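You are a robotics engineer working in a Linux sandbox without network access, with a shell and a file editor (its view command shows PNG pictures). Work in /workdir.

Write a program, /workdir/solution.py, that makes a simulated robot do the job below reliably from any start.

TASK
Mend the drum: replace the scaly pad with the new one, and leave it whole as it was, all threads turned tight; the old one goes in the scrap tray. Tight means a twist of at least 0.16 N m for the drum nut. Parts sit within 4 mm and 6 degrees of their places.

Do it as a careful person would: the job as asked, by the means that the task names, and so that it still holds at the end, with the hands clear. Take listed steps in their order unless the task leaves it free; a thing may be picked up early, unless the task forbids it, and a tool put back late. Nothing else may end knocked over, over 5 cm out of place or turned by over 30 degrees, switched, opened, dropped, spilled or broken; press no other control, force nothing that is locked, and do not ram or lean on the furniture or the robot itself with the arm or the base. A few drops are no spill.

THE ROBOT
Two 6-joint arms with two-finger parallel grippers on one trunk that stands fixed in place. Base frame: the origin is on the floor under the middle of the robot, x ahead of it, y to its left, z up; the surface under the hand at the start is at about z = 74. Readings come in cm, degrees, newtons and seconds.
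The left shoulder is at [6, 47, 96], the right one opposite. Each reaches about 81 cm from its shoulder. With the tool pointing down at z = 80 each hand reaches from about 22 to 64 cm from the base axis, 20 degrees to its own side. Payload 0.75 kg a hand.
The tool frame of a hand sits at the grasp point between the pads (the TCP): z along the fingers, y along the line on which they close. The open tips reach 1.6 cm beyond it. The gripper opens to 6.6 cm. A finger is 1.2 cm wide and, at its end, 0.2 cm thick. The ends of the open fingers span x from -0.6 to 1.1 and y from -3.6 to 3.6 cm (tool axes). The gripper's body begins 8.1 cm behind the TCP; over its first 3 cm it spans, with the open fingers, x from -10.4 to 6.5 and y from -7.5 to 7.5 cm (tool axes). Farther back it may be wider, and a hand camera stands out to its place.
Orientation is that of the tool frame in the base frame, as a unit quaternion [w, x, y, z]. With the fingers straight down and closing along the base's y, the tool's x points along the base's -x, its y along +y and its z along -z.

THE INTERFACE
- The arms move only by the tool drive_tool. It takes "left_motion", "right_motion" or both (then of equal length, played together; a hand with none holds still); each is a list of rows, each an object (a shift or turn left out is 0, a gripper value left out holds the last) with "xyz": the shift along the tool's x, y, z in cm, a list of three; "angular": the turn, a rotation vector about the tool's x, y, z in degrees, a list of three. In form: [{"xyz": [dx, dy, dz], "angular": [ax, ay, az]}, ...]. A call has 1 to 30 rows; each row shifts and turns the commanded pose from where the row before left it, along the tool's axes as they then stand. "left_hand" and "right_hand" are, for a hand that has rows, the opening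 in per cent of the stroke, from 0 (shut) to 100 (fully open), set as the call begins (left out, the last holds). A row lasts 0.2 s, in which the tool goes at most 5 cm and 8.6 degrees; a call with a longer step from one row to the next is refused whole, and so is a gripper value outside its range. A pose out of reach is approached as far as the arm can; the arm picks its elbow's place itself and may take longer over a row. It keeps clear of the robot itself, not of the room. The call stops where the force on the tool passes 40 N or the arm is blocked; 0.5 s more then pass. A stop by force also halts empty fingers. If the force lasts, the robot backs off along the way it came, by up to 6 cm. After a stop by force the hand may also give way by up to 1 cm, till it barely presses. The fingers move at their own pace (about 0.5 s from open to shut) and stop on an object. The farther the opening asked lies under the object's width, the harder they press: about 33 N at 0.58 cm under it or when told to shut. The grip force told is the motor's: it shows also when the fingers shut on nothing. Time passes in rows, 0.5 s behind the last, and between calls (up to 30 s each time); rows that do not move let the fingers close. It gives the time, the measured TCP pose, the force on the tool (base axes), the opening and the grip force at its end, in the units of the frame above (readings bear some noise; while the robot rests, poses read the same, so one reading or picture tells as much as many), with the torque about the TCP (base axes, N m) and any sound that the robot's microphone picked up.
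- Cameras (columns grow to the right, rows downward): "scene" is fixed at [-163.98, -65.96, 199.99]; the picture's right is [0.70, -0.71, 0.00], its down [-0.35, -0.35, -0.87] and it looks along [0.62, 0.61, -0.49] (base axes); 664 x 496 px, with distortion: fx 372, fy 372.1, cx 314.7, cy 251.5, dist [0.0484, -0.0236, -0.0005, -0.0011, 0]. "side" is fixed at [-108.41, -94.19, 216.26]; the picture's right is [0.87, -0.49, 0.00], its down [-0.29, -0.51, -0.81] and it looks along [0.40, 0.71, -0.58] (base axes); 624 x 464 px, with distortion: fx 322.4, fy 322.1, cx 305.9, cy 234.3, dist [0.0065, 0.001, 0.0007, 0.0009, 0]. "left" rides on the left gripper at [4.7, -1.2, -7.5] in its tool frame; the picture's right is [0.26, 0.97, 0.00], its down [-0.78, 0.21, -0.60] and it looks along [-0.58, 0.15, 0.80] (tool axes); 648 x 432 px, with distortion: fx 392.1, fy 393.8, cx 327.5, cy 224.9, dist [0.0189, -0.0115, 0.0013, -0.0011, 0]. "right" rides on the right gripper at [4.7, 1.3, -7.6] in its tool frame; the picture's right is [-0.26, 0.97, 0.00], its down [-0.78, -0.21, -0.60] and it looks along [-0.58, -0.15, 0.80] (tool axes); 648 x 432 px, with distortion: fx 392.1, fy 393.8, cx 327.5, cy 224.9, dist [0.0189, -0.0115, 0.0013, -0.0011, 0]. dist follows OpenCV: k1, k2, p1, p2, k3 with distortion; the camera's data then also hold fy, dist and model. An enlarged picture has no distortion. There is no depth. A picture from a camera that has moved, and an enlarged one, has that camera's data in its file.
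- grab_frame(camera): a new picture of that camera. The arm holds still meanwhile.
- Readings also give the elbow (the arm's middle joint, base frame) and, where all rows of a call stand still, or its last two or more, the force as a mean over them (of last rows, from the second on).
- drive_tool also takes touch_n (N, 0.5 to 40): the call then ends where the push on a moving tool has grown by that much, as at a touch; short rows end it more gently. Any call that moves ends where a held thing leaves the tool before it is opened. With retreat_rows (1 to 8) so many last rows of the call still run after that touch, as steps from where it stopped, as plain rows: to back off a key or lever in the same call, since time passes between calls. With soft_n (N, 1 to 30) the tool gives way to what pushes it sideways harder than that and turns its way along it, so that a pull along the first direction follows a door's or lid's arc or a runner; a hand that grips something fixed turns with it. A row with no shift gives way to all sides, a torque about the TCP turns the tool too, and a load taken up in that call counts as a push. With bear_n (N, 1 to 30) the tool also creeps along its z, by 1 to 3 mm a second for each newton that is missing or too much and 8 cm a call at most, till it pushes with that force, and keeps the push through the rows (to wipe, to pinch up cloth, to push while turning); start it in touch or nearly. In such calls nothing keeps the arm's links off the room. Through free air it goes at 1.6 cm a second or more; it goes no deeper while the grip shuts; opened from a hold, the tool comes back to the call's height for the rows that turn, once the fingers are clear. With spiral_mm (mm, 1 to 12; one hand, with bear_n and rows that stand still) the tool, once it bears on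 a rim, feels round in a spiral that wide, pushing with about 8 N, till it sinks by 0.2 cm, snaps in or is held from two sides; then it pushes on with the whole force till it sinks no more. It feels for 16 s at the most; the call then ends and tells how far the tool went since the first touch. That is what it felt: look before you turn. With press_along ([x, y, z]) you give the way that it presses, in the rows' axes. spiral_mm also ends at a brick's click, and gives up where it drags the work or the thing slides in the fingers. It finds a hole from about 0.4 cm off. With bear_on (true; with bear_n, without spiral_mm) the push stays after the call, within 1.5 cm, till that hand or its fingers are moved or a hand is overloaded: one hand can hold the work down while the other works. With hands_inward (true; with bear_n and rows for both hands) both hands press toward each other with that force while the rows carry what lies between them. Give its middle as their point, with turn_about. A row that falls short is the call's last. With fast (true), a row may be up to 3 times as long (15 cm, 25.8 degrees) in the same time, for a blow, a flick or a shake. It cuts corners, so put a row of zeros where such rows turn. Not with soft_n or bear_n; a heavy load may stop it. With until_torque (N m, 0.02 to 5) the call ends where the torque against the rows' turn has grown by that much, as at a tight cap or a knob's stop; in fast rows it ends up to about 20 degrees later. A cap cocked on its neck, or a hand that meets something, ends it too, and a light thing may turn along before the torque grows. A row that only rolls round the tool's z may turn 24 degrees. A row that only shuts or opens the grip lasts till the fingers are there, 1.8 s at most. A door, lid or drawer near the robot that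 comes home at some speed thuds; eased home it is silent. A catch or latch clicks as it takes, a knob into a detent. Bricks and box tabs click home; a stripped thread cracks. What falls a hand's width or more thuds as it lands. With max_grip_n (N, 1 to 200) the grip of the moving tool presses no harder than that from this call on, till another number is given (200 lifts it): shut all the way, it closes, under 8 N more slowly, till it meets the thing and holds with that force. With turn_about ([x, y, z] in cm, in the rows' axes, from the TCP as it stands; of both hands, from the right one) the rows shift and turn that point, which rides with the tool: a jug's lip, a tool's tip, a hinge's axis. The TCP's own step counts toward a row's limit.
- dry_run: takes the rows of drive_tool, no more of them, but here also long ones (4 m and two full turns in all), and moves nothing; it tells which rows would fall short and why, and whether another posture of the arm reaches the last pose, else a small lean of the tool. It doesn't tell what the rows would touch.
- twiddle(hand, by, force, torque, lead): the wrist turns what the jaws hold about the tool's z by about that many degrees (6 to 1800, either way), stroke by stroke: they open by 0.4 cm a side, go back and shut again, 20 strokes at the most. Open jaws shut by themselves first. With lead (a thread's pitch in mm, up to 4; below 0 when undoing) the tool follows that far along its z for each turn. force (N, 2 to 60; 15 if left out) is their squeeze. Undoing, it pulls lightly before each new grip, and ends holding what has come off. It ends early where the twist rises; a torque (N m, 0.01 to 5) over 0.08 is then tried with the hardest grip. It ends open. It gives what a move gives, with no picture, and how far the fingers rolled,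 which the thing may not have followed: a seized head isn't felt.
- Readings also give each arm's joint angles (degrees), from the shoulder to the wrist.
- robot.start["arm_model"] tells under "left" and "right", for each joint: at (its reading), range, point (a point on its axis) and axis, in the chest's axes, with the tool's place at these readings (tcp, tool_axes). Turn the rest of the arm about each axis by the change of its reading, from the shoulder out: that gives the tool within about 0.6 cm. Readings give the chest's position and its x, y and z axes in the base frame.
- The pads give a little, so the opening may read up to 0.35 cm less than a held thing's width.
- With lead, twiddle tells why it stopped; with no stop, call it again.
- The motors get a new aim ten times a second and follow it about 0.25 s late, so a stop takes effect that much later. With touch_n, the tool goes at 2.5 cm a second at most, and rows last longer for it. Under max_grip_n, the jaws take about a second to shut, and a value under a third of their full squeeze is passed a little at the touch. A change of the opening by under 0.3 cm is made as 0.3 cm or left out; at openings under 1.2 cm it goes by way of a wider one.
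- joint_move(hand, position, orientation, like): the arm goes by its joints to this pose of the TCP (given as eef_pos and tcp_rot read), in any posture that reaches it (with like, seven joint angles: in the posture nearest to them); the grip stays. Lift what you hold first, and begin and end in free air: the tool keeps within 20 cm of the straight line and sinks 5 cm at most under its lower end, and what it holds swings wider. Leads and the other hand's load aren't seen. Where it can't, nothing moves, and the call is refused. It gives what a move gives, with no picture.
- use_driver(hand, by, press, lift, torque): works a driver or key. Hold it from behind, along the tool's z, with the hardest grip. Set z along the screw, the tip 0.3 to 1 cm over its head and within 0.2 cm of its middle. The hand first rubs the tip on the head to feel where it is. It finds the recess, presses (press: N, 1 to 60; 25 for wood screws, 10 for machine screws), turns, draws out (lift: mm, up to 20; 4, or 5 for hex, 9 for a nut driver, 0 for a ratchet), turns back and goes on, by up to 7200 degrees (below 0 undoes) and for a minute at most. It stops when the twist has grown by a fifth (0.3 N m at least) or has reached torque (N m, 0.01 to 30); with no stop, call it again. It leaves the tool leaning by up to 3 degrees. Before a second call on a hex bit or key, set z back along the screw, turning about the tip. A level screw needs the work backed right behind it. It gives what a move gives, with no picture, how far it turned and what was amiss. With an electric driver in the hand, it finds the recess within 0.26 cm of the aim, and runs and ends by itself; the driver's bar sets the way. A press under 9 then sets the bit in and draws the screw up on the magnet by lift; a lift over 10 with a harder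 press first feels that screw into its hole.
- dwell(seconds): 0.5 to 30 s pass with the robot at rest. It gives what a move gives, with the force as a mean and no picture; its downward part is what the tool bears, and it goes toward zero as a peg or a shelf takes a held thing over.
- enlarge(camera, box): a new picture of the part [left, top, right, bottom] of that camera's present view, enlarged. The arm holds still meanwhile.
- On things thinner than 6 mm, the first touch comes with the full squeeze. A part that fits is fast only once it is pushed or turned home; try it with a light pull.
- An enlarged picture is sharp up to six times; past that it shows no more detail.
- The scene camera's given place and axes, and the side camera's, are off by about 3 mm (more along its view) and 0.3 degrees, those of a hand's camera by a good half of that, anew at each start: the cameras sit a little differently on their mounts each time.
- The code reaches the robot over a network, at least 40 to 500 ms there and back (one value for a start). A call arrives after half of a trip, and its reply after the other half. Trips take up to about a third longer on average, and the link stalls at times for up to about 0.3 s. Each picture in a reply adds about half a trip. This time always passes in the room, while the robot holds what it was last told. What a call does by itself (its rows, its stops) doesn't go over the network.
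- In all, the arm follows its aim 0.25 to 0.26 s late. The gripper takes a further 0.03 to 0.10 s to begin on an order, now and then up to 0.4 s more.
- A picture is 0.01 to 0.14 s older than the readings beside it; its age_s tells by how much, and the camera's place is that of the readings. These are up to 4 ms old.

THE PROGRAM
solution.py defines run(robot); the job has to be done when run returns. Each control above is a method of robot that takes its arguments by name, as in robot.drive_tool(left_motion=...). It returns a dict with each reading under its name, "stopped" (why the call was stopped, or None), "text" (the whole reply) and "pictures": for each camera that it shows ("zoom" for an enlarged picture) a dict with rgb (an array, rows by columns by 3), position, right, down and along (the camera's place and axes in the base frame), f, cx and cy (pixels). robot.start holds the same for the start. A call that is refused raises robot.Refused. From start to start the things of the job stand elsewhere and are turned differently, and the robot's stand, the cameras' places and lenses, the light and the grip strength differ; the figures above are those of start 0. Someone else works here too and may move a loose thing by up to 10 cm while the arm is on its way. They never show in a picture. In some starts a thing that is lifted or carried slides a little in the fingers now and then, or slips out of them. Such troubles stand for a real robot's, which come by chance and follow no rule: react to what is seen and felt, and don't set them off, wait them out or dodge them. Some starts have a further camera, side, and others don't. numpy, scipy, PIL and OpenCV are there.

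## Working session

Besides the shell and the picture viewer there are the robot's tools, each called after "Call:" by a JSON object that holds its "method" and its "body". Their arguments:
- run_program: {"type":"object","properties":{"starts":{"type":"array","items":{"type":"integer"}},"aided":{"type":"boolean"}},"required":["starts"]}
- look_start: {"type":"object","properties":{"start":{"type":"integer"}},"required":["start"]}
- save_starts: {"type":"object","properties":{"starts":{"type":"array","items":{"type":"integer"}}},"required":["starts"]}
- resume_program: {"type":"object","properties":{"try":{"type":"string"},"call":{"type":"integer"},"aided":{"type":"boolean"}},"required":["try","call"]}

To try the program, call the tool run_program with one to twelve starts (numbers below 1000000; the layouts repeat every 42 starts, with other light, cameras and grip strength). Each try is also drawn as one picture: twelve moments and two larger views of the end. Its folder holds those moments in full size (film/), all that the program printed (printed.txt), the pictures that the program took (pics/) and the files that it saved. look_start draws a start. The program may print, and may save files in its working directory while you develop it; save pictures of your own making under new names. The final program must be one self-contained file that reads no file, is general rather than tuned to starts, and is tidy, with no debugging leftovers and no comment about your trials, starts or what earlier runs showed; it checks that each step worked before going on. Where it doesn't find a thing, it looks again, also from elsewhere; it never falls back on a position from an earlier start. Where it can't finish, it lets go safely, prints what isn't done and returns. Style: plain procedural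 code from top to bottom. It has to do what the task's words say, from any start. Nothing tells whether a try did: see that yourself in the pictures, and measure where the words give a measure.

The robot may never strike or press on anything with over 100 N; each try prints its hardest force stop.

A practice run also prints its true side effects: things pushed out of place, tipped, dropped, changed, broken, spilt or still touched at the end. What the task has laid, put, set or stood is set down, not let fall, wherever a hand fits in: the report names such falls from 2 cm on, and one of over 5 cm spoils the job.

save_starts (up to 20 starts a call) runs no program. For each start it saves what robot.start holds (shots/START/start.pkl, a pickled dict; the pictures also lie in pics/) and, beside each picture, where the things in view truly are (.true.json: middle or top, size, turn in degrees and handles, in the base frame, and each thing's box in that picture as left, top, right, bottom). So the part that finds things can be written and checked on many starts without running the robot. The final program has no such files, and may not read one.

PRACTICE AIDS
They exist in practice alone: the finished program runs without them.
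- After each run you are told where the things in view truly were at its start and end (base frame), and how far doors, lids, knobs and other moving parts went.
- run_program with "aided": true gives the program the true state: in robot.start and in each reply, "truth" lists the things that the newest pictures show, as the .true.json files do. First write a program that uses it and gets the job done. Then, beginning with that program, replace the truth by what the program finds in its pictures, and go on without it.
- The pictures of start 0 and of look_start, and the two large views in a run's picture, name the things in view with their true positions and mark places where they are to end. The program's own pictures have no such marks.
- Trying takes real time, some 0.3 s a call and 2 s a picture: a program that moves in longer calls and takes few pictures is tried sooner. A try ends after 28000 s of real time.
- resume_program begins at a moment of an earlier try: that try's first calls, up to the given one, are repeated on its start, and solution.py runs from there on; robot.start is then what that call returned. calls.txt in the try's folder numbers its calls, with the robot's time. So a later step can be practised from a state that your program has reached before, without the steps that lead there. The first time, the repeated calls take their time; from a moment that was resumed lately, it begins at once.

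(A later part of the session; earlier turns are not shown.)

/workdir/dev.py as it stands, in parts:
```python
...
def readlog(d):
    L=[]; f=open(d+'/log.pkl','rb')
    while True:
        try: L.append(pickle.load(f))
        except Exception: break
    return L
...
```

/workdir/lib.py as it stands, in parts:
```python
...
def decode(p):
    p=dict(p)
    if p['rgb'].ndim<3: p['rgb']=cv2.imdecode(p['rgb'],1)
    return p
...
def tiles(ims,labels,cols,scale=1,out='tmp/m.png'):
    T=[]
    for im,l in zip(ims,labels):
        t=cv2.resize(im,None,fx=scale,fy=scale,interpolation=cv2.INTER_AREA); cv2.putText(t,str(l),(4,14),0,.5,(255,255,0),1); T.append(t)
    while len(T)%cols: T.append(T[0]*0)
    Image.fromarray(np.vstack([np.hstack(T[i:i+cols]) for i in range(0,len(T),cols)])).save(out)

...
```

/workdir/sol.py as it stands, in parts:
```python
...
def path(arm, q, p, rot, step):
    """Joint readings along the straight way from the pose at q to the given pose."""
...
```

```bash
cd /workdir && cat src/h_fasten.py src/i_pads.py
```

```text
# ---------------------------------------------------------------- bush and nut

def hold_down(arm):
    """Press on the wheel with the shut fingers, from the side."""
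    yaw = bearing(arm, arm.drum) + 25 * arm.side
    p, rot = arm.drum + 3.5 * UP - 4.9 * heading(yaw), pointing(yaw, 69)
    go_over(arm, p - 9 * heading(yaw) + 3 * UP, rot, opening=0)
    reach(arm, p, rot, 1.5)
    settle(arm, p, rot, .25, .4, 3)
    if dive(arm, 2., 2 * TOUCH):
        raise Trouble('the second hand missed the wheel')


def withdraw(arm):
    ease(arm, .5)
    p, rot = pose(arm)
    reach(arm, p - 10 * rot[:, 2], rot)
    rest(arm)


def pull_bush(arm):
    """Pull the bush off its pin while the other hand keeps the drum in its nest."""
    foot = on_axle(arm, BUSH.seat)
    try:
        hold_down(arm.mate)
        hover(arm, BUSH, foot, working(arm, foot))
        pinch(arm, BUSH, foot, UPRIGHT, working(arm, foot))
        link.heard = ''
        for _ in range(14):
            heave(arm, .5)
            if 'pop' in link.heard or held_foot(arm)[2] > foot[2] + 1:
                break
        lift_off(arm)
    finally:
        withdraw(arm.mate)


def press_home(arm):
    """Push the bush down till it snaps in."""
    for _ in range(20):
        if 'snap' in link.heard:
            return
        if load(arm) > 6 * TOUCH:
            break
        heave(arm, -.4)
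    raise Trouble('the bush does not snap in')


def roll(arm, angle, lead=0., per_row=24, **options):
    """Turn the hand clockwise about its own axis, and follow a thread of that lead."""
    count = int(abs(angle) / per_row) + 1
    return drive(arm, [{'xyz': [0, 0, lead * angle / 360 / count], 'angular': [0, 0, angle / count]}] * count, **options)


def wound(arm):
    """How far the wrist is turned clockwise."""
    return -arm.side * joints(arm)[5]


def twist(arm):
    """The torque (N m) against a clockwise turn."""
    return -pose(arm)[1][:, 2] @ link.now[arm.name + '_wrist_torque']


def nut_rise(arm):
    """How far the nut stands above its seat, seen at a slant."""
    for swing in (0, 20, -20):
        view = view_from(arm, on_axle(arm, NUT.seat + 1), 15, 17, swing)
        wheel = locate(view, WHEEL, arm.drum, 2, ON_DRUM, stack([], [COLLAR, NUT]))
        if wheel:
            seat = wheel.p + (NUT.seat - WHEEL.seat) * wheel.rot[:, 2]
            fits = [fit([view], NUT, seat + up * UP, wheel.rot, ON_AXLE, (5, 3, 2)) for up in np.arange(0, 1, .2)]
            nut = max(fits, key=lambda found: found.merit)
            if nut.support > FAIR and has_colour(view, NUT, nut.p):
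                return nut.p[2] - seat[2]
    raise Trouble('the nut is not seen on the axle')


def over_nut(arm, up):
    reach(arm, on_axle(arm, NUT.seat + up + 3.6), working(arm, arm.drum), 1.5, opening=NUT.width + 1.6)
    reach(arm, on_axle(arm, NUT.seat + up + 2.), pointing(bearing(arm, arm.drum), 0), 1.)


def grip_nut(arm, up, angle):
    """Grip the nut from straight above, with the wrist wound to the given angle."""
    roll(arm, angle - wound(arm))
    rot = pose(arm)[1]
    rot = turn(np.degrees(np.cross(rot[:, 2], -UP))) @ rot
    settle(arm, on_axle(arm, NUT.seat + up + 1.7), rot, .12, .2, 6)
    close_on(arm, NUT, on_axle(arm, NUT.seat + up))


def leave_nut(arm):
    roll(arm, -wound(arm))
    reach(arm, on_axle(arm, PIN_TOP + 3), working(arm, arm.drum), 1.5)


def unscrew(arm):
    """Turn the nut till it rests on the end of the thread."""
    up = nut_rise(arm)
    for _ in range(3):
        over_nut(arm, up)
        for _ in range(max(2, int(np.ceil((NUT_RUN - up) / THREAD * 360 / 300 + 1.8)))):
            grip_nut(arm, up, 150)
            roll(arm, -300, THREAD)
            open_on(arm, 1.6)
            up = min(up + THREAD * 300 / 360, NUT_RUN)
        leave_nut(arm)
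        up = nut_rise(arm)
        if up > NUT_RUN - .2:
            return
    raise Trouble('the nut does not come up the thread')


def turn_tight(arm, idle):
    """Turn the gripped nut on in small steps while it resists. True once it has taken the twist asked for."""
    firm = 0
    for step in range(12):
        extra = twist(arm) - idle
        firm += extra > TIGHT
        if firm == 3 or firm == 2 and extra > TIGHT + .08 or extra > 2 * TIGHT:
            return True
        if extra < .04 and step > 2 or wound(arm) > 160:
            break
        roll(arm, 3.5, THREAD)
    return firm > 1


def run_down(arm, up):
    """Turn the nut down its thread, stroke by stroke. True once it is tight."""
    free_twists = [.07] * 3
    for _ in range(12):
        grip_nut(arm, up, -150)
        tight = False
        for _ in range(20):
            fast, before, idle = up > 2.5 * THREAD, wound(arm), np.median(free_twists)
            done = roll(arm, min(120 - before, 100 if fast else 15), THREAD, 24 if fast else 15, until_torque=.2)
            up -= THREAD * (wound(arm) - before) / 360
            if done and twist(arm) < idle + .07:
                free_twists.append(twist(arm))
            else:
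                tight = turn_tight(arm, idle)
            if tight or wound(arm) > 112:
                break
        open_on(arm, 1.6)
        if tight:
            return True
    return False


def tighten(arm):
    if not see_on_axle(arm, NUT):
        raise Trouble('the nut is not on the axle')
    up = nut_rise(arm)
    over_nut(arm, up)
    tight = run_down(arm, up)
    leave_nut(arm)
    if not tight:
        raise Trouble('the nut does not get tight')
    if nut_rise(arm) > .3:
        raise Trouble('the nut jams above its seat')


# ---------------------------------------------------------------- finding the pads

def stencil(view, pad):
    """The view with nothing left in it but what has the pad's colour and, for the scaly pad, its mottling."""
    alike = np.linalg.norm(tint(cv2.medianBlur(np.uint8(view.image), 9).astype(np.float32)) - pad.tint, axis=2) < .21
    if pad is OLD_PAD:
        shade = np.log(view.image.mean(2) + 4)
        flecks = cv2.GaussianBlur(shade, (0, 0), 1.5) - cv2.GaussianBlur(shade, (0, 0), 3)
        alike &= cv2.blur(np.float32(np.abs(flecks) > .0055), (13, 13)) > .42
    solid = cv2.morphologyEx(cv2.medianBlur(np.uint8(255 * alike), 11), cv2.MORPH_CLOSE, np.ones((9, 9)))
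    solid = cv2.morphologyEx(solid, cv2.MORPH_OPEN, cv2.getStructuringElement(cv2.MORPH_ELLIPSE, (19, 19)))
    return SimpleNamespace(**dict(vars(view), image=np.dstack([cv2.GaussianBlur(np.float32(solid), (0, 0), 2)] * 3), grain=4))


def overlap(mask, found):
    """The share of a fitted pad's outside that lies on the stencil, less the share of a band round it that does."""
    rims = np.vstack([circle(0, 0, PAD.face[0], z, 32)[0] for z in (0, 12)])
    inside, hollow = np.zeros((2,) + mask.covered.shape, np.uint8)
    for image, points in ((inside, rims), (hollow, circle(0, 0, PAD.bore, 12, 32)[0])):
        pixels = np.clip(project(mask, found.p + points @ found.rot.T), -5000, 5000)
        cv2.fillConvexPoly(image, cv2.convexHull(pixels.astype(np.int32)), 1)
    on, free = mask.image[..., 0] / 255, mask.covered == 0
    wall, band = free & (inside > hollow), free & (cv2.dilate(inside, np.ones((31, 31))) > inside)
    return (on * wall).sum() / max(wall.sum(), 1) - (on * band).sum() / max(band.sum(), 1)


def guess_poses(view, mask):
    """Feet and axes of pads, at all slants, that are drawn onto the largest patch of the stencil."""
    filled = cv2.GaussianBlur(mask.image[..., 0] * (view.covered == 0), (0, 0), 40)
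    ray = view.axes @ np.r_[(cv2.minMaxLoc(filled)[3] - view.centre) / view.focal, 1]
    slants = [(BOARD + 7, yaw, tilt) for tilt, step in ((0, 360), (25, 60), (55, 40), (85, 30)) for yaw in range(0, 360, step)]
    slants += [(CAGE_TOP + 4, yaw, tilt) for _, yaw, tilt in slants[:7]]
    hull, poses = SimpleNamespace(solids=PAD.solids, rings=[]), []
    for z, yaw, tilt in slants:
        rot = turn(tilt * heading(yaw))
        middle = view.eye + ray * (z - view.eye[2]) / ray[2]
        rough = fit([mask], hull, middle - 6 * rot[:, 2], rot, (4, 4, .1, .3, .3, .3), (50, 36, 24))
        rough = fit([mask], hull, rough.p, rough.rot, (4, 4, 2, 5, 5, 5), (20, 14, 8))
        poses.append((rough.p, rough.rot))
    return poses


def fit_slanted(view, mask, foot, rot):
    """Fit a pad with its top toward the camera. Ends that are seen edge-on match any line, and don't count."""
    if rot[:, 2] @ (view.eye - foot - 6 * rot[:, 2]) < 0:
        foot, rot = foot + 12 * rot[:, 2], rot @ turn([180, 0, 0])
    found = fit([view], PAD, foot, rot, COCKED, (12, 9, 6, 4, 3, 2, 2))
    ray = view.eye - found.p - 12 * found.rot[:, 2]
    found.overlap = overlap(mask, found) * (abs(found.rot[:, 2] @ ray) > .08 * np.linalg.norm(ray))
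    found.merit = found.support + found.overlap
    return found


def locate_pad(view, pad):
    """Find a pad where it is expected, else at whatever place and slant. None if it isn't seen."""
    mask = stencil(view, pad)
    fits = [fit([view], pad, pad.place + shift, pad.axes, ON_DRUM, (12, 9, 6, 4, 3, 2)) for shift in ROUND_ABOUT[:12]]
    best = max(fits, key=lambda found: found.merit)
    if best.support > GOOD and best.seen > .8 and overlap(mask, best) > .3:
        return best
    if np.count_nonzero(mask.image[..., 0] > 128) < 3000:
        return None
    fits = [fit_slanted(view, mask, *start) for start in [(best.p, best.rot)] + guess_poses(view, mask)]
    for shift, tip in np.random.default_rng(0).normal(size=(90, 2, 3)):
        fits.sort(key=lambda found: -found.merit)
        near = fits[int(tip[2] ** 2)]
        rot = turn(7 * tip) @ near.rot
        fits.append(fit_slanted(view, mask, near.p + 12 * (near.rot - rot)[:, 2] + .8 * shift, rot))
    best = max(fits, key=lambda found: found.merit)
    return best if best.support > .62 and best.overlap > .5 and best.seen > .6 else None


def find_pad(arm, pad):
    """Search ever farther round the place where a pad was last, from changing sides."""
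    middle = pad.place + 6 * pad.axes[:, 2]
    for number, shift in enumerate(ROUND_ABOUT[[0, 0, 0, 3, 4, 1, 2, 8, 9, 10, 11, 12, 13]]):
        gaze = at_height(middle + 10 * shift, min(middle[2] + 6 * pad.axes[2, 2], CAGE_TOP + 3))
        if in_reach(arm, gaze, 5):
            found = locate_pad(view_from(arm, gaze, 0, 36, (0, 40, -40)[number % 3]), pad)
            if found:
                return found
    raise Trouble('the %s was not found' % pad.name)


def see_pad(arm, pad):
    """Measure a pad's place and axes, till it is found where it was expected."""
    for _ in range(5):
        found = find_pad(arm, pad)
        axes = found.rot
        if axes[2, 2] < 0:
            found.p, axes = found.p + 12 * axes[:, 2], axes @ turn([180, 0, 0])
        axes = UPRIGHT if axes[2, 2] > .997 else axes
        moved = np.linalg.norm(found.p + 6 * axes[:, 2] - pad.place - 6 * pad.axes[:, 2])
        same_slant = abs(axes[:, 2] @ pad.axes[:, 2]) > .98
        pad.place, pad.axes, pad.missed = found.p, axes, pad.missed and moved < 1
        if moved < 2 and same_slant:
            return
    raise Trouble('the %s could not be measured' % pad.name)


# ---------------------------------------------------------------- moving the pads

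def wall_grip(yaw, pitch, side):
    """From an upright pad's foot to the tool that pinches its wall on one side, and the tool's axes."""
    rot = pointing(yaw, pitch)
    wall = 5.15 * heading(yaw + 90 * side)
    return at_height(wall - rot @ [.05, 0, .6], 10.45 + heading(abs(pitch)) @ [1.6, .9, 0]), rot


def usual_grip(arm):
    """The grip with which a pad gets on and off the cage, given as other_grip() gives one."""
    yaw = bearing(arm, arm.drum)
    for _ in range(3):
        yaw = bearing(arm, arm.drum + 5.15 * heading(yaw + 90 * arm.side))
    for pitch in range(30, 61, 3):
        offset, rot = wall_grip(yaw, pitch, arm.side)
        if stretch(arm, at_height(arm.drum, PAD_CARRY) + offset, rot) < 58.3:
            break
    return (offset, rot), rot, (offset, rot)


def other_grip(arm, pad):
    """A grip for a pad that is askew or astray, the tool's axes once the pad is upright, and the same grip
    turned for standing it at its home. The pad's place and axes are then those with the gripped end as its top."""
    ends = [(pad.place, pad.axes), (pad.place + 12 * pad.axes[:, 2], pad.axes @ turn([180, 0, 0]))]
    ways = [(foot, axes, yaw, pitch, side) for foot, axes in ends if axes[2, 2] > -.35
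            for yaw in range(0, 360, 20) for pitch in (30, 45, 58, 0, -25, -42) for side in (1, -1)]
    ways.sort(key=lambda way: (way[1] @ pointing(*way[2:4]))[2, 2])
    for foot, axes, yaw, pitch, side in ways:
        offset, rot = wall_grip(yaw, pitch, side)
        p, take, top = foot + axes @ offset, axes @ rot, PAD_CARRY + offset[2]
        before, after = p + 3 * axes[:, 2], at_height(p, top) if off_axle(arm, foot) < 6 else p + 7 * UP
        to_pad = [(before + 7 * UP, take), (before, take), (p, take), (after, take)]
        if take[2, 2] > -.4 or (p + HAND @ take.T)[:, 2].min() < BOARD + 4 or not can_go(arm, to_pad):
            continue
        for swing in (0, 45, -45, 90, -90):
            level, leave = wall_grip(bearing(arm, pad.home) + swing, pitch, side)
            for upright in (leave, pointing(bearing(arm, p), pitch)):
                route = to_pad + [(at_height(p, top), upright), (at_height(pad.home + level, top), leave), (pad.home + level, leave)]
                if min(clearance(arm, *step, pad) for step in route) > .8 and can_go(arm, route):
                    pad.place, pad.axes = foot, axes
                    return (offset, rot), upright, (level, leave)
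    raise Trouble('the %s lies where it cannot be gripped' % pad.name)


def pinch_pad(arm, pad, usual):
    """Take a pad that has just been measured by its wall. False if it wasn't there to be taken."""
    (offset, rot), upright, level = usual_grip(arm) if usual else other_grip(arm, pad)
    p, rot, axis = pad.place + pad.axes @ offset, pad.axes @ rot, pad.axes[:, 2]
    if usual:
        go_over(arm, p + 3 * axis, rot, opening=3.3)
    else:
        reach(arm, p + 3 * axis + 7 * UP, rot)
        reach(arm, p + 3 * axis, rot, opening=4.5)
    settle(arm, p + 2.6 * axis, rot, .2, .5, 3)
    if off_axle(arm, pad.place) > 6 and not pad.missed:
        pad.missed = fit([blurred(look(arm))], pad, pad.place, pad.axes, ON_TABLE, (6, 4, 3, 2)).support < .7
        if pad.missed:
            return False
    reach(arm, p + .3 * axis, rot, 1.)
    settle(arm, p, rot, .1, .15, 6)
    p, rot = pose(arm)
    width = grip(arm, 0, pad.squeeze if off_axle(arm, pad.place) < 6 else 9 if usual else 25)
    arm.holds = SimpleNamespace(part=pad, p=rot.T @ (pad.place - p), rot=rot.T @ pad.axes, least=.5, upright=upright, level=level)
    if not 1 < width < 2.3:
        leave_pad(arm)
    return arm.holds is not None


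def leave_pad(arm):
    ease(arm)
    (p, rot), pad = pose(arm), arm.holds.part
    pad.place, pad.axes, arm.holds = held_foot(arm), rot @ arm.holds.rot, None
    grip(arm, 3.3)
    reach(arm, p + 4 * pad.axes[:, 2] - 1.5 * rot[:, 2], rot, 1.)
    reach(arm, at_height(p + 4 * pad.axes[:, 2] - 4 * rot[:, 2], max(p[2] + 8, PIN_TOP + 4)), rot)


def raise_pad(arm):
    """Lift the held pad straight up, off the cage if it is on it, then set it upright, higher than the axle."""
    (p, rot), foot = pose(arm), held_foot(arm)
    top, clear = at_height(p, PAD_CARRY + arm.holds.level[0][2]), p + 7 * UP
    if off_axle(arm, foot) < 6:
        sag = PAD.face[0] * np.linalg.norm((rot @ arm.holds.rot)[:2, 2])
        if not slide(arm, at_height(p, min(p[2] + max(3, CAGE_TOP + .7 + sag - foot[2]), top[2])), rot):
            leave_pad(arm)
            raise Trouble('a pad is stuck on the cage')
        clear = top
    reach(arm, clear, rot, 1.)
    reach(arm, top, arm.holds.upright, 1.5)


def stand_pad(arm):
    """Carry the raised pad to its home and stand it there."""
    pad, (offset, rot) = arm.holds.part, arm.holds.level
    reach(arm, at_height(pad.home, PAD_CARRY) + offset, rot, 2.)
    reach(arm, pad.home + offset + 4.5 * UP, rot, 2.)
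    settle(arm, pad.home + offset + 1.2 * UP, rot, .3, .4, 4)
    pad.fallen = dive(arm, 2.5)
    leave_pad(arm)


def slip_on(arm):
    """Carry the raised pad to the cage and let it down to its seat. The firm grip that keeps it from swinging
    also squashes its bore, so that grip is relaxed once the cage's rim steadies the pad."""
    offset, rot = arm.holds.level
    reach(arm, on_axle(arm, PAD_CARRY) + offset, rot, 2.)
    reach(arm, on_axle(arm, CAGE_TOP + 1.7) + offset, rot, 1.5)
    settle(arm, on_axle(arm, CAGE_TOP + .7) + offset, rot, .1, .3, 8)
    dive(arm, 2.)
    ease(arm)
    grip(arm, 1.6, 3)
    if slide(arm, on_axle(arm, PAD.seat + .4) + offset, rot):
        dive(arm, 1.5, 1.5 * TOUCH)
    if held_foot(arm)[2] > PAD.seat + 2:
        raise Trouble('the new pad catches on the cage')
    PAD.fallen = False
    leave_pad(arm)


def stands_at(pad, place, leeway):
    return pad.axes is UPRIGHT and np.linalg.norm(pad.place - place) < leeway and abs(pad.place[2] - place[2]) < 1.5


def scrap_pad(arm):
    """Stand the old pad in the scrap tray."""
    for _ in range(6):
        see_pad(arm, OLD_PAD)
        if OLD_PAD.home is not None and stands_at(OLD_PAD, OLD_PAD.home, 4.5) and not OLD_PAD.fallen:
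            return
        find_tray(arm)
        usual = stands_at(OLD_PAD, on_axle(arm, PAD.seat), 2) or stands_at(OLD_PAD, OLD_PAD.home, 6)
        if pinch_pad(arm, OLD_PAD, usual):
            raise_pad(arm)
            stand_pad(arm)
    raise Trouble('the scaly pad does not get into the tray')


def fit_pad(arm):
    """Put the new pad on the cage. If it is found askew or astray, stand it down first for a fresh grip."""
    for _ in range(8):
        see_pad(arm, PAD)
        if stands_at(PAD, on_axle(arm, PAD.seat), .9) and not PAD.fallen:
            return
        ready = stands_at(PAD, PAD.home, 12) and off_axle(arm, PAD.place) > 12.5
        if pinch_pad(arm, PAD, ready or stands_at(PAD, on_axle(arm, PAD.seat), 2)):
            raise_pad(arm)
            if ready:
                slip_on(arm)
            else:
                stand_pad(arm)
    raise Trouble('the new pad does not go onto the cage')
```

```bash
cd /workdir && cat src/j_job.py; cat mk.sh; cat dev_tail.py; cat inj3.py; cat mkexp.py; cat nt.sh
```

```text
# ---------------------------------------------------------------- the job

def fetch(arm, part):
    """Get a part into the hand, from the axle or from wherever else it is."""
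    wheel = off_axle(arm, part.place) < 4 and see_on_axle(arm, part)
    if not wheel:
        pick_up(arm, part)
        return
    part.fallen = False
    if part is BUSH:
        pull_bush(arm)
        return
    if part is NUT:
        unscrew(arm)
    foot = on_axle(arm, part.seat + NUT_RUN * (part is NUT))
    hover(arm, part, foot, working(arm, foot))
    pinch(arm, part, foot, wheel.rot, working(arm, foot))
    lift_off(arm)


def park(arm, part):
    """Take a part off the drum and stand it on the table."""
    choose_places(arm, ORDER[:ORDER.index(part) + 1])
    fetch(arm, part)
    set_down(arm)


def mount(arm, part):
    """Put a part back on the drum."""
    fetch(arm, part)
    link.heard = ''
    put_on(arm, part.seat + NUT_RUN * (part is NUT))
    if part is BUSH:
        press_home(arm)
    let_go(arm)
    if not see_on_axle(arm, part):
        part.fallen = True
        raise Trouble('the %s is not on its seat' % part.name)


def free_hand(arm):
    """Put down what the hand still holds, and rise clear."""
    if arm.holds and arm.holds.part in ORDER:
        foot = held_foot(arm)
        if off_axle(arm, foot) < 1 and foot[2] < PIN_TOP - arm.holds.part.mouth - .5:
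            let_go(arm)
        else:
            go_up(arm, 3)
            set_down(arm)
    elif arm.holds and off_axle(arm, held_foot(arm)) < 3 and held_foot(arm)[2] < PAD.seat + 2:
        leave_pad(arm)
    elif arm.holds:
        raise_pad(arm)
        stand_pad(arm)
    if link.now[arm.name + '_opening'] > .3:
        grip(arm, link.now[arm.name + '_opening'] + 1)
    p, rot = pose(arm)
    travel(arm, at_height(p, max(p[2], CARRY)), rot, 2.)


def recover(arm):
    for _ in range(2):
        try:
            return free_hand(arm)
        except Trouble as trouble:
            print('Mishap:', trouble)


def persist(step, arm, *parts):
    """Do a step. Where it goes wrong, free the hand and begin it anew from what is then seen."""
    for tries_left in range(4, -1, -1):
        try:
            return step(arm, *parts)
        except Trouble as trouble:
            print('Mishap:', trouble)
            recover(arm)
            if not tries_left:
                raise


def survey(arm):
    """Calibrate an arm on the drum. The left one also finds the new pad."""
    calibrate([arm, arm.mate], arm)
    if arm.name == 'left':
        PAD.place = PAD.home = search(arm, PAD, at_height(arm.drum + [0, 25, 0], BOARD), 22).p
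    rest(arm)


def prepare(left, right):
    """Get both arms ready. Gives the one that is nearer to the drum."""
    for arm in (left, right):
        persist(find_fingers, arm)
    for arm in (left, right):
        persist(rest, arm)
    for arm in (left, right):
        persist(survey, arm)
    worker = min((left, right), key=lambda arm: np.linalg.norm(arm.drum - arm.shoulder))
    for part in ORDER + [OLD_PAD]:
        part.place = on_axle(worker, part.seat)
    return worker


def steps(left, right, worker):
    """The job in its order: words for each step, the function that does it, the arm, and the part."""
    job = [('take off the ' + part.name, park, worker, part) for part in ORDER[::-1]]
    job += [('put the scaly pad into the tray', scrap_pad, right), ('fit the new pad', fit_pad, left)]
    for part in ORDER:
        job.append(('put back the ' + part.name, mount, worker, part))
        if part is NUT:
            job.append(('tighten the drum nut', tighten, worker))
    return job


def run(robot):
    link.robot, link.now = robot, robot.start
    left, right = new_arm('left', robot.start), new_arm('right', robot.start)
    left.mate, right.mate = right, left
    for part in ORDER + [PAD, OLD_PAD]:
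        part.fallen, part.missed, part.home, part.axes = False, False, None, UPRIGHT
    job = steps(left, right, None)
    try:
        job = steps(left, right, prepare(left, right))
        while job:
            _, step, arm, *parts = job[0]
            persist(step, arm, *parts)
            job.pop(0)
            if not job or job[0][2] is not arm:
                persist(rest, arm)
    except Trouble as trouble:
        print('Stopped, as %s.' % trouble)
        for arm in (left, right):
            recover(arm)
    print('Not done: ' + '; '.join(words for words, *_ in job) if job else 'The drum is mended.')
#!/bin/bash
cd /workdir; cat src/[a-y]_*.py > sol.py; cat sol.py ${1:-exp.py} dev_tail.py > solution.py; python3 -m pyflakes sol.py 2>/dev/null; python3 -c "import ast;ast.parse(open('solution.py').read())"


# ======== development wrapper ========
import pickle, time, functools, os
np.set_printoptions(precision=2, suppress=True, linewidth=200)
class Log:
    def __init__(s, robot):
        s.robot = robot; s.n = 0; s.start = robot.start; s.Refused = robot.Refused; s.truth = {}
        s.f = open('log.pkl', 'wb'); s.put(0, 'start', {}, robot.start)
    def put(s, n, name, k, r):
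        d = dict(r)
        if 'pictures' in d:
            d['pictures'] = {c: dict(p, rgb=cv2.imencode('.png', p['rgb'])[1]) for c, p in d['pictures'].items()}
        if name in ('grab_frame', 'enlarge') and hasattr(link, 'arms'):
            d['arms'] = {a.name: dict(offset=a.offset, eye=getattr(a, 'eye', None), drum=a.drum, drum_axes=a.drum_axes, holds=a.holds and dict(vars(a.holds), part=a.holds.part.name)) for a in link.arms}
        d['where'] = list(STACK)
        pickle.dump((n, name, k, d), s.f); s.f.flush()
        for t in r.get('truth') or []: s.truth[t['name']] = t
    def __getattr__(s, name):
        f = getattr(s.robot, name)
        def g(**k):
            s.n += 1
            r = f(**k); s.put(s.n, name, k, r)
            ex = [l for l in r['text'].split('\n') if l.startswith(('heard', 'stopped')) or 'out of reach' in l]
            if ex: note('!!', [e[:170] for e in ex])
            return r
        return g
STACK = []
NOTES = open('notes.txt', 'w')
def short(x):
    if isinstance(x, SimpleNamespace):
        if hasattr(x, 'support'): return '<%s t%s seen %.2f sup %.2f>' % (x.p, np.round(np.degrees(x.rot[:2, 2]), 1), x.seen, x.support)
        return getattr(x, 'name', '_')
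    if isinstance(x, (list, tuple)): return '[' + ','.join(short(y) for y in x) + ']'
    if isinstance(x, np.ndarray) and x.size > 6: return 'M'
    if isinstance(x, (float, np.floating)): return '%.2f' % x
    return str(x)
def note(*a):
    NOTES.write('%4d %6.1f %s%s\n' % (link.robot.n, link.now['clock'], ' ' * len(STACK), ' '.join(x if isinstance(x, str) else short(x) if not isinstance(x, list) else str(x) for x in a))); NOTES.flush()
def trace(name, enter=False, after=None):
    f = globals()[name]
    @functools.wraps(f)
    def g(*a, **k):
        if enter: note('>', name, short(a))
        STACK.append(name); n0 = link.robot.n
        try: r = f(*a, **k)
        except Trouble as e:
            STACK.pop(); note('x', name, repr(e)); raise
        STACK.pop(); note(name, '' if enter else short(a), '->', short(r), '(%d)' % (link.robot.n - n0), after(r, *a) if after else '')
        return r
    globals()[name] = g
def tru(name):
    t = link.robot.truth.get(name)
    return '%s %s t%s' % (name, t['centre'], t['tilt']) if t else ''
def miss(r, arm, p, rot, *a):
    P, R = pose(arm); return 'miss %s %s' % (P - p, np.round(turn_vector(R @ rot.T), 1))
for n in TRACE_ENTER:
    if n in globals(): trace(n, True)
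trace('locate', after=lambda r, v, part, *a: tru(part.name)); trace('refit', after=lambda r, v, part, *a: tru(getattr(part, 'name', '')))
trace('roll', after=lambda r, arm, *a: 'j5 %.0f twist %.2f load %.1f %s' % (wound(arm), twist(arm), load(arm), pose(arm)[0])); trace('see_held', after=lambda r, arm, *a: '%s %s' % (arm.holds.p, np.round(np.degrees(arm.holds.rot[:2, 2]), 1)))
trace('locate_pad', after=lambda r, v, part, *a: tru(part.name)); trace('settle', after=miss); trace('travel', after=miss); trace('grip', after=lambda r, arm, *a: link.now[arm.name + '_grip_force'])
trace('dive', after=lambda r, arm, *a: '%s load %.1f' % (pose(arm)[0], load(arm))); trace('ease', after=lambda r, arm, *a: '%s load %.1f' % (pose(arm)[0], load(arm)))
trace('fit_offsets', after=lambda r, arms: ' '.join('%s %s' % (a.offset, a.drum) for a in arms) + ' maxres %.1f' % abs(r[6 * len(arms):]).max())
_run = globals().get('run'); _new_arm = new_arm
def new_arm(*a):
    arm = _new_arm(*a); link.arms = [x for x in getattr(link, 'arms', []) if x.name != arm.name] + [arm]; return arm
def run(robot):
    log = Log(robot); link.robot = log; link.now = robot.start; t = time.process_time()
    try: (globals().get('experiment') or _run)(log)
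    finally: print('calls', log.n, 'clock', link.now['clock'], 'cpu %.0f' % (time.process_time() - t))
import io, contextlib
def experiment(robot):
    left, right = new_arm('left', robot.start), new_arm('right', robot.start)
    left.mate, right.mate = right, left
    for part in ORDER + [PAD, OLD_PAD]:
        part.fallen, part.missed, part.home, part.axes = False, False, None, UPRIGHT
    arm = prepare(left, right)
    rng = np.random.default_rng(int(robot.start['pictures']['scene']['rgb'].sum()) + SEED)
    parts = [BUSH, NUT, COLLAR]
    for part in parts: persist(park, arm, part)
    for trial in range(DROPS):
        if not parts: break
        part = parts[rng.choice(len(parts))]
        try: persist(pick_up, arm, part)
        except Trouble as e: print('LOST before', part.name, e); parts.remove(part); continue
        try:
            go_over(arm, *carrying(arm, on_axle(arm, PIN_TOP + 3.5)))
            p, rot = carrying(arm, at_height(part.home, PIN_TOP + 3.5)); p0, rot0 = pose(arm)
            share = rng.uniform(.02, 1) ** 1.4
            reach(arm, p0 + share * (p - p0), turn(share * turn_vector(rot @ rot0.T)) @ rot0)
        except Trouble as e:
            print('real slip', e)
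        if arm.holds:
            d = pose(arm)[1].T @ (p - p0) / np.linalg.norm(p - p0) * 2.5
            robot.drive_tool(**{arm.name + '_motion': [{'xyz': d.tolist()}] * 2, arm.name + '_hand': 60.})
            link.now = robot.drive_tool(**{arm.name + '_motion': [{}] * 20, arm.name + '_hand': 0.})
            part.place, part.fallen, arm.holds = held_foot(arm), True, None
        n = robot.n; note('INJECT', part.name); at = part.place[:2].copy()
        t = dict(robot.truth[part.name]); buf = io.StringIO()
        try:
            with contextlib.redirect_stdout(buf):
                recover(arm); persist(park, arm, part)
            res = 'ok'
        except Trouble as e:
            res = 'FAIL %s -> %s' % (e, robot.truth[part.name]['centre']); parts.remove(part)
        m = sorted(set(buf.getvalue().replace('Mishap: the ', '').replace(part.name, '').splitlines()))
        print(n, part.name.split()[1], 'at', np.round(at), 'lands', t['centre'], 't%d' % t['tilt'], res, robot.n - n, m or '')
"""mkexp.py RUN CALL body.py : experiment that restores arms and parts as of that call"""
import sys,subprocess
from lib import *
run,c,body=sys.argv[1],int(sys.argv[2]),sys.argv[3]
src=subprocess.run(['python3','state.py',run,str(c)],capture_output=True,text=True).stdout
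L=readlog('runs/'+run); T={}; first={}
for n,name,k,r in L:
    if n<=c:
        for t in r.get('truth') or []:
            if 'centre' in t: T[t['name']]=t; first.setdefault(t['name'],t)
ax=first['scaly pad']['centre']
s='def setup(robot):\n    left, right = restore(robot); left.mate, right.mate = right, left\n    worker = min((left, right), key=lambda arm: np.linalg.norm(arm.drum - arm.shoulder))\n'
for v,p in (('WHEEL',WHEEL),('COLLAR',COLLAR),('NUT',NUT),('BUSH',BUSH),('PAD',PAD),('OLD_PAD',OLD_PAD)):
    t=T.get(p.name); pl=[t['centre'][0],t['centre'][1],t['foot_top_z'][0]] if t else [ax[0],ax[1],p.seat]
    s+='    %s.place = %s.home = np.array(%r, float); %s.fallen = %s.missed = False; %s.axes = UPRIGHT\n'%(v,v,pl,v,v,v)
s+='    return left, right, worker\n'
open('exp1.py','w').write(open('exp_tools.py').read()+src+s+open(body).read()); print(s)
print(subprocess.run(['./mk.sh','exp1.py'],capture_output=True,text=True))
#!/bin/bash
# nt.sh DIR(run_start, e.g. 030_start1) from to [all]
f=$(ls -d runs/$1 2>/dev/null || ls -d runs/$1* | head -1)/notes.txt
awk -v a=$2 -v b=$3 '$1>=a && $1<=b' $f | sed -E -e 's/\[1,1,0.50,2,2,10\]/D/; s/\[1,1,0.30,1,1,10\]/T/; s/(refit \[_,[^,]*,\[[^]]*\]).* ->/\1 ->/; s/  */ /g; s/\[ /[/g; s/ \(0\)//; s/,M//' | if [ -z "$4" ]; then grep -v " travel .*True\| > \|let_go\| grip .*,[1-9]\| settle .*True\| roll "; else cat; fi | cut -c1-170
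```

```bash
cd /workdir && ls runs | tail -20; ./nt.sh 056_start1 425 520 | head -70
```

```text
055_start72
055_start75
055_start76
055_start77
055_start78
055_start79
055_start80
055_start81
055_start84
055_start85
055_start86
055_start87
056_start1
056_start2
056_start3
056_start4
056_start5
056_start6
056_start7
056_start8
 425 576.6 refit [_,thrust collar,[38.32 -51.26 78.21] -> <[38.4 -51.3 78.24] t[-0.4 0.1] seen 0.69 sup 0.81> thrust collar [38.3, -51.2, 78.9] t0
 425 576.6 see_held [right,_] -> None [0.32 -0.03 1.91] [-9.7 0.4]
 425 576.6 pick_up -> None (12) 
 429 584.7 !! ['heard: thud']
 430 590.4 INJECT thrust collar
 431 591.2 free_hand -> None (1) 
 435 595.7 choose_places -> None (4) 
 446 604.3 examine -> None (9) 
 455 612.9 examine -> None (9) 
 466 623.5 examine -> None (9) 
 475 632.0 examine -> None (9) 
 484 640.1 examine -> None (9) 
 495 650.1 examine -> None (9) 
 504 658.6 examine -> <[37.72 -23.04 74.93] t[-0.2 1.1] seen 1.00 sup 0.94> (9) 
 504 658.6 hunt -> <[37.72 -23.04 74.93] t[-0.2 1.1] seen 1.00 sup 0.94> (69) 
 506 662.0 locate [_,thrust collar,[37.72 -23.04 74.93],3] -> <[37.73 -22.9 74.99] t[-0.4 1.1] seen 1.00 sup 0.85> thrust collar [37.5, -22.8, 75.7] t0
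 507 662.0 !! ['stopped in row 3 (right hand): the force on the tool passed its limit at 40 N (the readings are from after the stop); the commanded pose is now the measur
 507 663.6 travel [right,[37.76 -22.88 78.47],1.50] -> False (1) miss [0.11 0.19 1.89] [1. -0.3 -0.9]
 507 663.6 x hover Trouble('the right arm was stopped on its way to [38. -23. 78.]')
 507 663.6 x pick_up Trouble('the right arm was stopped on its way to [38. -23. 78.]')
 507 663.6 x park Trouble('the right arm was stopped on its way to [38. -23. 78.]')
 509 667.9 free_hand -> None (2) 
 513 672.8 choose_places -> None (4) 
 516 677.2 locate [_,thrust collar,[37.73 -22.9 74.99],3] -> <[37.76 -22.74 74.9 ] t[-0. 0.7] seen 1.00 sup 0.69> thrust collar [37.5, -22.7, 75.7] t0
 517 678.7 hover -> None (1) 
 518 678.7 refit [_,thrust collar,[37.76 -22.74 74.9 ] -> <[37.65 -22.75 75.12] t[0.9 1.7] seen 1.00 sup 0.73> thrust collar [37.5, -22.6, 75.7] t0
```

```bash
cd /workdir && for s in 1 2 3 4 5 6 7 8; do echo "== $s"; cat runs/056_start$s/printed.txt 2>/dev/null | cut -c1-150; done; ls runs/056_start1; cat lib.py | head -60
```

```text
== 1
236 nut at [ 36. -43.] lands [35.6, -38.2, 76.3] t0 ok 50 
301 nut at [ 36. -30.] lands [42.4, -29.6, 76.3] t0 ok 49 
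364 nut at [ 35. -41.] lands [35.4, -36.3, 76.3] t0 ok 49 
430 collar at [ 38. -28.] lands [37.5, -22.8, 75.7] t0 FAIL the fingers did not close on the thrust collar as they should -> [43.2, -17.0, 75.7] 592 [
1044 bush at [ 35. -42.] lands [39.4, -39.2, 76.5] t91 ok 273 ['fingers did not close on the  as they should']
1333 bush at [ 33. -45.] lands [33.7, -39.6, 76.1] t0 ok 52 
1407 bush at [ 33. -46.] lands [28.4, -56.9, 74.9] t90 ok 147 
1584 nut at [ 38. -34.] lands [37.4, -29.0, 75.9] t0 ok 90 ['right arm was stopped on its way to [ 38. -51.  77.]']
calls 1674 clock 2003.5 cpu 122
== 2
Mishap: the axle bush slipped out of the fingers
265 collar at [ 35. -26.] lands [35.0, -21.1, 75.7] t0 ok 221 ['fingers did not close on the  as they should']
500 nut at [ 40. -19.] lands [38.1, -14.4, 75.9] t0 ok 98 
615 bush at [ 46. -40.] lands [44.0, -35.1, 76.1] t0 ok 97 
726 collar at [ 38. -17.] lands [37.0, -12.5, 90.3] t0 ok 92 
832 nut at [ 42. -22.] lands [39.1, -17.7, 75.9] t0 ok 94 
942 bush at [ 40. -38.] lands [39.2, -32.4, 76.1] t0 ok 95 
1052 bush at [ 38. -19.] lands [44.7, -12.8, 76.1] t0 FAIL the axle bush was not found -> [44.7, -12.8, 76.1] 842 [' was not found']
1915 nut at [ 47. -42.] lands [45.2, -37.7, 75.9] t0 ok 46 
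calls 1961 clock 2837.9 cpu 132
== 3
252 collar at [39. 49.] lands [39.0, 43.6, 74.5] t0 FAIL the fingers did not close on the thrust collar as they should -> [39.0, 43.6, 74.5] 79 ['fing
350 bush at [36. 44.] lands [52.5, 58.2, 74.9] t90 ok 207 
574 nut at [40. 22.] lands [40.0, 16.5, 87.9] t0 FAIL the drum nut was not found -> [40.0, 16.5, 87.9] 221 [' was not found']
816 bush at [41. 10.] lands [41.6, 6.4, 90.5] t62 ok 145 
976 bush at [39. 27.] lands [39.3, 21.2, 76.1] t0 FAIL the axle bush was not found -> [39.3, 21.2, 76.1] 818 [' was not found']
calls 1794 clock 2738.9 cpu 123
== 4
real slip the thrust collar slipped out of the fingers
236 collar at [31. 63.] lands [30.3, 63.2, 74.5] t0 ok 44 
294 collar at [39.  9.] lands [46.8, 8.7, 75.7] t180 FAIL the thrust collar was not found -> [46.8, 8.7, 75.7] 243 [' was not found']
552 nut at [37. 25.] lands [37.1, 20.1, 75.9] t0 FAIL the drum nut lies where it cannot be gripped -> [37.1, 20.1, 75.9] 116 [' lies where it cannot b
684 bush at [35. 45.] lands [34.7, 40.1, 76.1] t0 ok 89 
788 bush at [37. 10.] lands [36.8, 7.9, 90.6] t89 ok 101 
903 bush at [36. 23.] lands [20.1, 2.3, 76.1] t90 FAIL the axle bush was not found -> [20.1, 2.3, 76.1] 607 [' was not found']
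calls 1510 clock 1610.1 cpu 84
== 5
Mishap: the drum nut slipped out of the fingers
274 collar at [ 38. -25.] lands [37.1, -20.0, 76.1] t0 FAIL the fingers did not close on the thrust collar as they should -> [33.4, -16.3, 76.1] 809 [
1099 bush at [37. -8.] lands [37.0, -7.1, 90.7] t180 ok 544 [' could not be picked up']
1665 nut at [ 37. -37.] lands [36.3, -32.3, 75.9] t0 ok 51 
1733 nut at [ 37. -45.] lands [38.9, -59.5, 74.7] t180 ok 155 
1906 bush at [ 35. -25.] lands [32.3, -10.5, 76.1] t90 ok 164 
2085 nut at [ 37. -31.] lands [36.4, -26.4, 75.9] t0 ok 52 
2151 nut at [ 39. -65.] lands [37.7, -59.7, 74.7] t0 ok 48 
2213 nut at [ 37. -23.] lands [36.6, -18.5, 75.9] t0 ok 51 
calls 2264 clock 3183.1 cpu 162
== 6
250 bush at [ 37. -20.] lands [36.3, -14.4, 76.1] t0 ok 108 
372 bush at [ 35. -13.] lands [34.6, -11.4, 76.1] t0 ok 105 
497 collar at [ 46. -27.] lands [28.7, -23.2, 76.6] t90 FAIL the fingers did not close on the thrust collar as they should -> [25.2, -23.2, 76.6] 1218
1731 bush at [ 34. -33.] lands [34.6, -27.9, 76.5] t0 ok 49 
1797 bush at [ 45. -24.] lands [43.0, -19.0, 76.1] t0 ok 86 
1903 bush at [ 43. -18.] lands [40.9, -13.6, 76.1] t0 ok 816 [' lies where it cannot be gripped', ' was not found']
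2739 nut at [ 37. -28.] lands [36.9, -23.1, 76.3] t0 ok 50 
2803 nut at [ 37. -51.] lands [36.5, -46.5, 74.7] t0 ok 45 
calls 2848 clock 3185.9 cpu 246
== 7
Mishap: the drum nut slipped out of the fingers
Mishap: the drum nut slipped out of the fingers
303 bush at [37. 43.] lands [45.4, 36.4, 76.1] t0 ok 45 
362 nut at [40. 15.] lands [40.5, 10.0, 90.5] t0 ok 100 
484 collar at [42. 30.] lands [40.1, 27.1, 76.2] t90 FAIL the thrust collar was not found -> [40.1, 27.1, 76.2] 170 [' was not found']
670 nut at [36. 36.] lands [36.6, 31.0, 75.9] t0 FAIL the drum nut lies where it cannot be gripped -> [24.3, 65.8, 74.7] 184 [' lies where it cannot b
870 bush at [41. 13.] lands [38.7, 4.0, 90.7] t180 ok 149 
1032 bush at [41. 13.] lands [42.0, 18.7, 76.0] t89 FAIL the axle bush was not found -> [42.0, 18.7, 76.0] 651 [' was not found']
calls 1683 clock 2085.5 cpu 115
== 8
258 nut at [36. 60.] lands [32.8, 59.6, 74.7] t180 ok 161 
436 collar at [38. 46.] lands [38.3, 40.9, 75.7] t0 ok 99 
550 bush at [32. 54.] lands [32.9, 45.6, 74.9] t180 FAIL the axle bush was not found -> [32.9, 45.6, 74.9] 970 [' was not found']
1539 collar at [41. 10.] lands [8.3, 30.8, 0.5] t0 FAIL the thrust collar was not found -> [8.3, 30.8, 0.5] 141 [' was not found']
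1695 nut at [39. 21.] lands [39.7, 16.3, 75.9] t0 ok 98 
1813 nut at [40. 14.] lands [40.9, 10.4, 90.5] t0 ok 98 
1931 nut at [34. 54.] lands [34.4, 49.4, 74.7] t0 ok 50 
2001 nut at [40. 21.] lands [40.4, 16.6, 75.9] t0 ok 96 
calls 2097 clock 2907.5 cpu 154
calls.txt
film
film.png
log.pkl
notes.txt
pics
printed.txt
solution.py
import sys, pickle, json
from dev import readlog, sheet, plot, Image
import glob
for f in sorted(glob.glob('/workdir/src/[a-y]_*.py')): exec(compile(open(f).read(), f, 'exec'))
np.set_printoptions(precision=2, suppress=True, linewidth=200)
def decode(p):
    p=dict(p)
    if p['rgb'].ndim<3: p['rgb']=cv2.imdecode(p['rgb'],1)
    return p
def boot(start):
    link.now=start; A={}
    for h in ('left','right'):
        A[h]=new_arm(h,start); A[h].ok=calibrate_camera(A[h],decode(start['pictures'][h]))
    return A
def frames(d):
    last=None; out={}
    for n,name,k,r in readlog(d):
        if 'left_eef_pos' in r: last=r
        if name=='grab_frame' and k['camera'] in ('left','right'): out[n]=(k['camera'],r['pictures'][k['camera']],last,{t['name']:t for t in r.get('truth',[])})
    return out
def vw(A,fr):
    link.now=fr[2]; return view_of(A[fr[0]],decode(fr[1]))
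def overlay(view,items,s=1):
    im=np.clip((view.image/16)**2,0,255); im=255*(im/255)**.75
    im[view.covered>0]=im[view.covered>0]*.7+[25,0,25]; im=cv2.resize(im.astype(np.uint8),None,fx=s,fy=s,interpolation=cv2.INTER_CUBIC)
    for shape,f in items:
        if f is None: continue
        P,T=outline(shape,np.linalg.solve(f.rot,view.eye-f.p),view.focal[0]); P=f.p+P@f.rot.T; T=T@f.rot.T; uv=project(view,P); d,cl,_=find_edges(view,P,T,2)
        for (u,v),dd,c in zip(uv,d,cl):
            if 0<=u<648 and 0<=v<432 and not view.covered[int(v),int(u)]: cv2.circle(im,(int((u+.5)*s),int((v+.5)*s)),1,(0,255,0) if abs(dd)<1 and c>2.5 else (255,0,0),-1)
    return im
def tiles(ims,labels,cols,scale=1,out='tmp/m.png'):
    T=[]
    for im,l in zip(ims,labels):
        t=cv2.resize(im,None,fx=scale,fy=scale,interpolation=cv2.INTER_AREA); cv2.putText(t,str(l),(4,14),0,.5,(255,255,0),1); T.append(t)
    while len(T)%cols: T.append(T[0]*0)
    Image.fromarray(np.vstack([np.hstack(T[i:i+cols]) for i in range(0,len(T),cols)])).save(out)

def bundle(items,build,x0,sig,names,iters=3,play=(3,3,5)):
    """items: (view,key,fitresult); build(x,key)->shape. Linearised bundle with free poses."""
    x=np.array(x0,float)
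    for it in range(iters):
        H=np.diag(1/np.array(sig)**2); g=H@(np.array(x0)-x); rr=[]
        for k,(v,key,f) in enumerate(items):
            sh=build(x,key); f2=fit([v],sh,f.p,getattr(f,'rot0',f.rot),play,(4,3,2,2)); f.p,f.rot,f.support=f2.p,f2.rot,f2.support
            e=np.linalg.solve(f.rot,v.eye-f.p); P,T=outline(sh,e,v.focal[0]); W=f.p+P@f.rot.T
            keep=sample(v.covered,project(v,W)[None],cv2.INTER_NEAREST)[0]==0; P=P[keep];T=T[keep];W=W[keep]
            d,cl,rate=find_edges(v,W,T@f.rot.T,2); Jp=np.hstack([rate,np.radians(np.cross(W-f.p,rate))])
            # parameter derivatives through matching of rims
            def prims(s): return np.array(list(s.rings)+[(0,0,r,z) for r,a,b in s.solids for z in (a,b)],float)
            Q=prims(sh); rad=np.hypot(P[:,None,0]-Q[None,:,0],P[:,None,1]-Q[None,:,1]); side=T[:,2]>.5
            cost=abs(rad-Q[None,:,2])*10+np.where(side[:,None],.01,1)*abs(P[:,None,2]-Q[None,:,3]); j=cost.argmin(1)
            out=np.c_[(P[:,:2]-Q[j,:2])/Q[j,2:3],0*d]; Jx=[]
            for i in range(len(x)):
                y=x.copy(); y[i]+=1e-3; D=(prims(build(y,key))-Q)[j]/1e-3
                dP=np.c_[D[:,:2],D[:,3]]+out*D[:,2:3]; Jx.append(((dP@f.rot.T)*rate).sum(1))
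            Jx=np.array(Jx).T; w=np.clip((cl-2)/3,0,1)/(1+(d/.6)**2)
            A=Jp.T@(w[:,None]*Jp)+np.diag(.6/np.array(play)**2); B=Jp.T@(w[:,None]*Jx); S=np.linalg.solve(A,B)
            H+=Jx.T@(w[:,None]*Jx)-B.T@S; g+=Jx.T@(w*d)-S.T@(Jp.T@(w*d)); rr.append(np.median(abs(d[w>.2])))
        x+=np.linalg.solve(H,g); sd=np.sqrt(np.diag(np.linalg.inv(H)))
```

```bash
cd /workdir && cat > tmp/huntviews.py <<'EOF'
import sys; sys.path.insert(0,'/workdir')
from lib import *
run,a,b,name=sys.argv[1],int(sys.argv[2]),int(sys.argv[3]),sys.argv[4]
mx=int(sys.argv[5]) if len(sys.argv)>5 else 9
L=readlog('runs/'+run); ims=[];lab=[]
for n,nm,k,r in L:
    if a<=n<=b and nm=='grab_frame':
        p=decode(r['pictures'][k['camera']]); im=(255*(p['rgb']/255.)**.75).astype(np.uint8).copy()
        for t in r.get('truth') or []:
            if t['name']==name:
                for key in t:
                    if 'box' in key:
                        bx=t[key]
                        if isinstance(bx,dict): bx=bx.get(k['camera'])
                        if bx is not None: cv2.rectangle(im,(int(bx[0])-6,int(bx[1])-6),(int(bx[2])+6,int(bx[3])+6),(255,0,255),1)
        ims.append(im); lab.append(n)
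tiles(ims[:mx],lab[:mx],3,.62)
print(lab)
EOF
python3 tmp/huntviews.py 056_start2 1058 1400 'axle bush' 6; ./nt.sh 056_start2 1052 1230 | head -30
```

```text
[1059, 1061, 1063, 1065, 1067, 1070, 1073, 1076, 1079, 1082, 1085, 1088, 1091, 1093, 1096, 1099, 1102, 1104, 1107, 1110, 1113, 1116, 1119, 1122, 1125, 1128, 1131, 1133, 1136, 1139, 1141, 1143, 1145, 1148, 1151, 1154, 1157, 1160, 1163, 1165, 1168, 1171, 1174, 1177, 1180, 1183, 1186, 1189, 1192, 1194, 1197, 1200, 1203, 1206, 1208, 1210, 1213, 1216, 1219, 1222, 1224, 1227, 1229, 1234, 1236, 1238, 1240, 1242, 1244, 1246, 1249, 1252, 1255, 1258, 1261, 1264, 1267, 1270, 1272, 1274, 1277, 1280, 1283, 1286, 1289, 1292, 1294, 1297, 1300, 1302, 1304, 1306, 1309, 1312, 1315, 1318, 1321, 1324, 1326, 1329, 1332, 1335, 1338, 1341, 1344, 1347, 1350, 1353, 1355, 1358, 1361, 1364, 1367, 1369, 1371, 1374, 1377, 1380, 1383, 1385, 1388, 1390, 1395, 1397, 1399]
1052 1662.5 INJECT axle bush
1053 1663.5 free_hand -> None (1) 
1063 1677.4 choose_places -> None (10) 
1071 1685.5 examine -> None (6) 
1080 1696.0 examine -> None (9) 
1089 1707.6 examine -> None (9) 
1100 1721.0 examine -> None (9) 
1111 1735.8 examine -> None (9) 
1120 1746.5 examine -> None (9) 
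1129 1758.1 examine -> None (9) 
1137 1766.5 examine -> None (6) 
1152 1788.4 examine -> None (9) 
1161 1800.2 examine -> None (9) 
1172 1814.9 examine -> None (9) 
1181 1826.7 examine -> None (9) 
1190 1838.0 examine -> None (9) 
1195 1846.9 examine -> None (3) 
1204 1856.6 examine -> None (9) 
1211 1868.4 examine -> None (3) 
1220 1878.8 examine -> None (9) 
1225 1884.5 examine -> None (3) 
1230 1890.8 examine -> None (3) 
1230 1890.8 x hunt Trouble('the axle bush was not found')
1230 1890.8 x pick_up Trouble('the axle bush was not found')
1230 1890.8 x park Trouble('the axle bush was not found')
```

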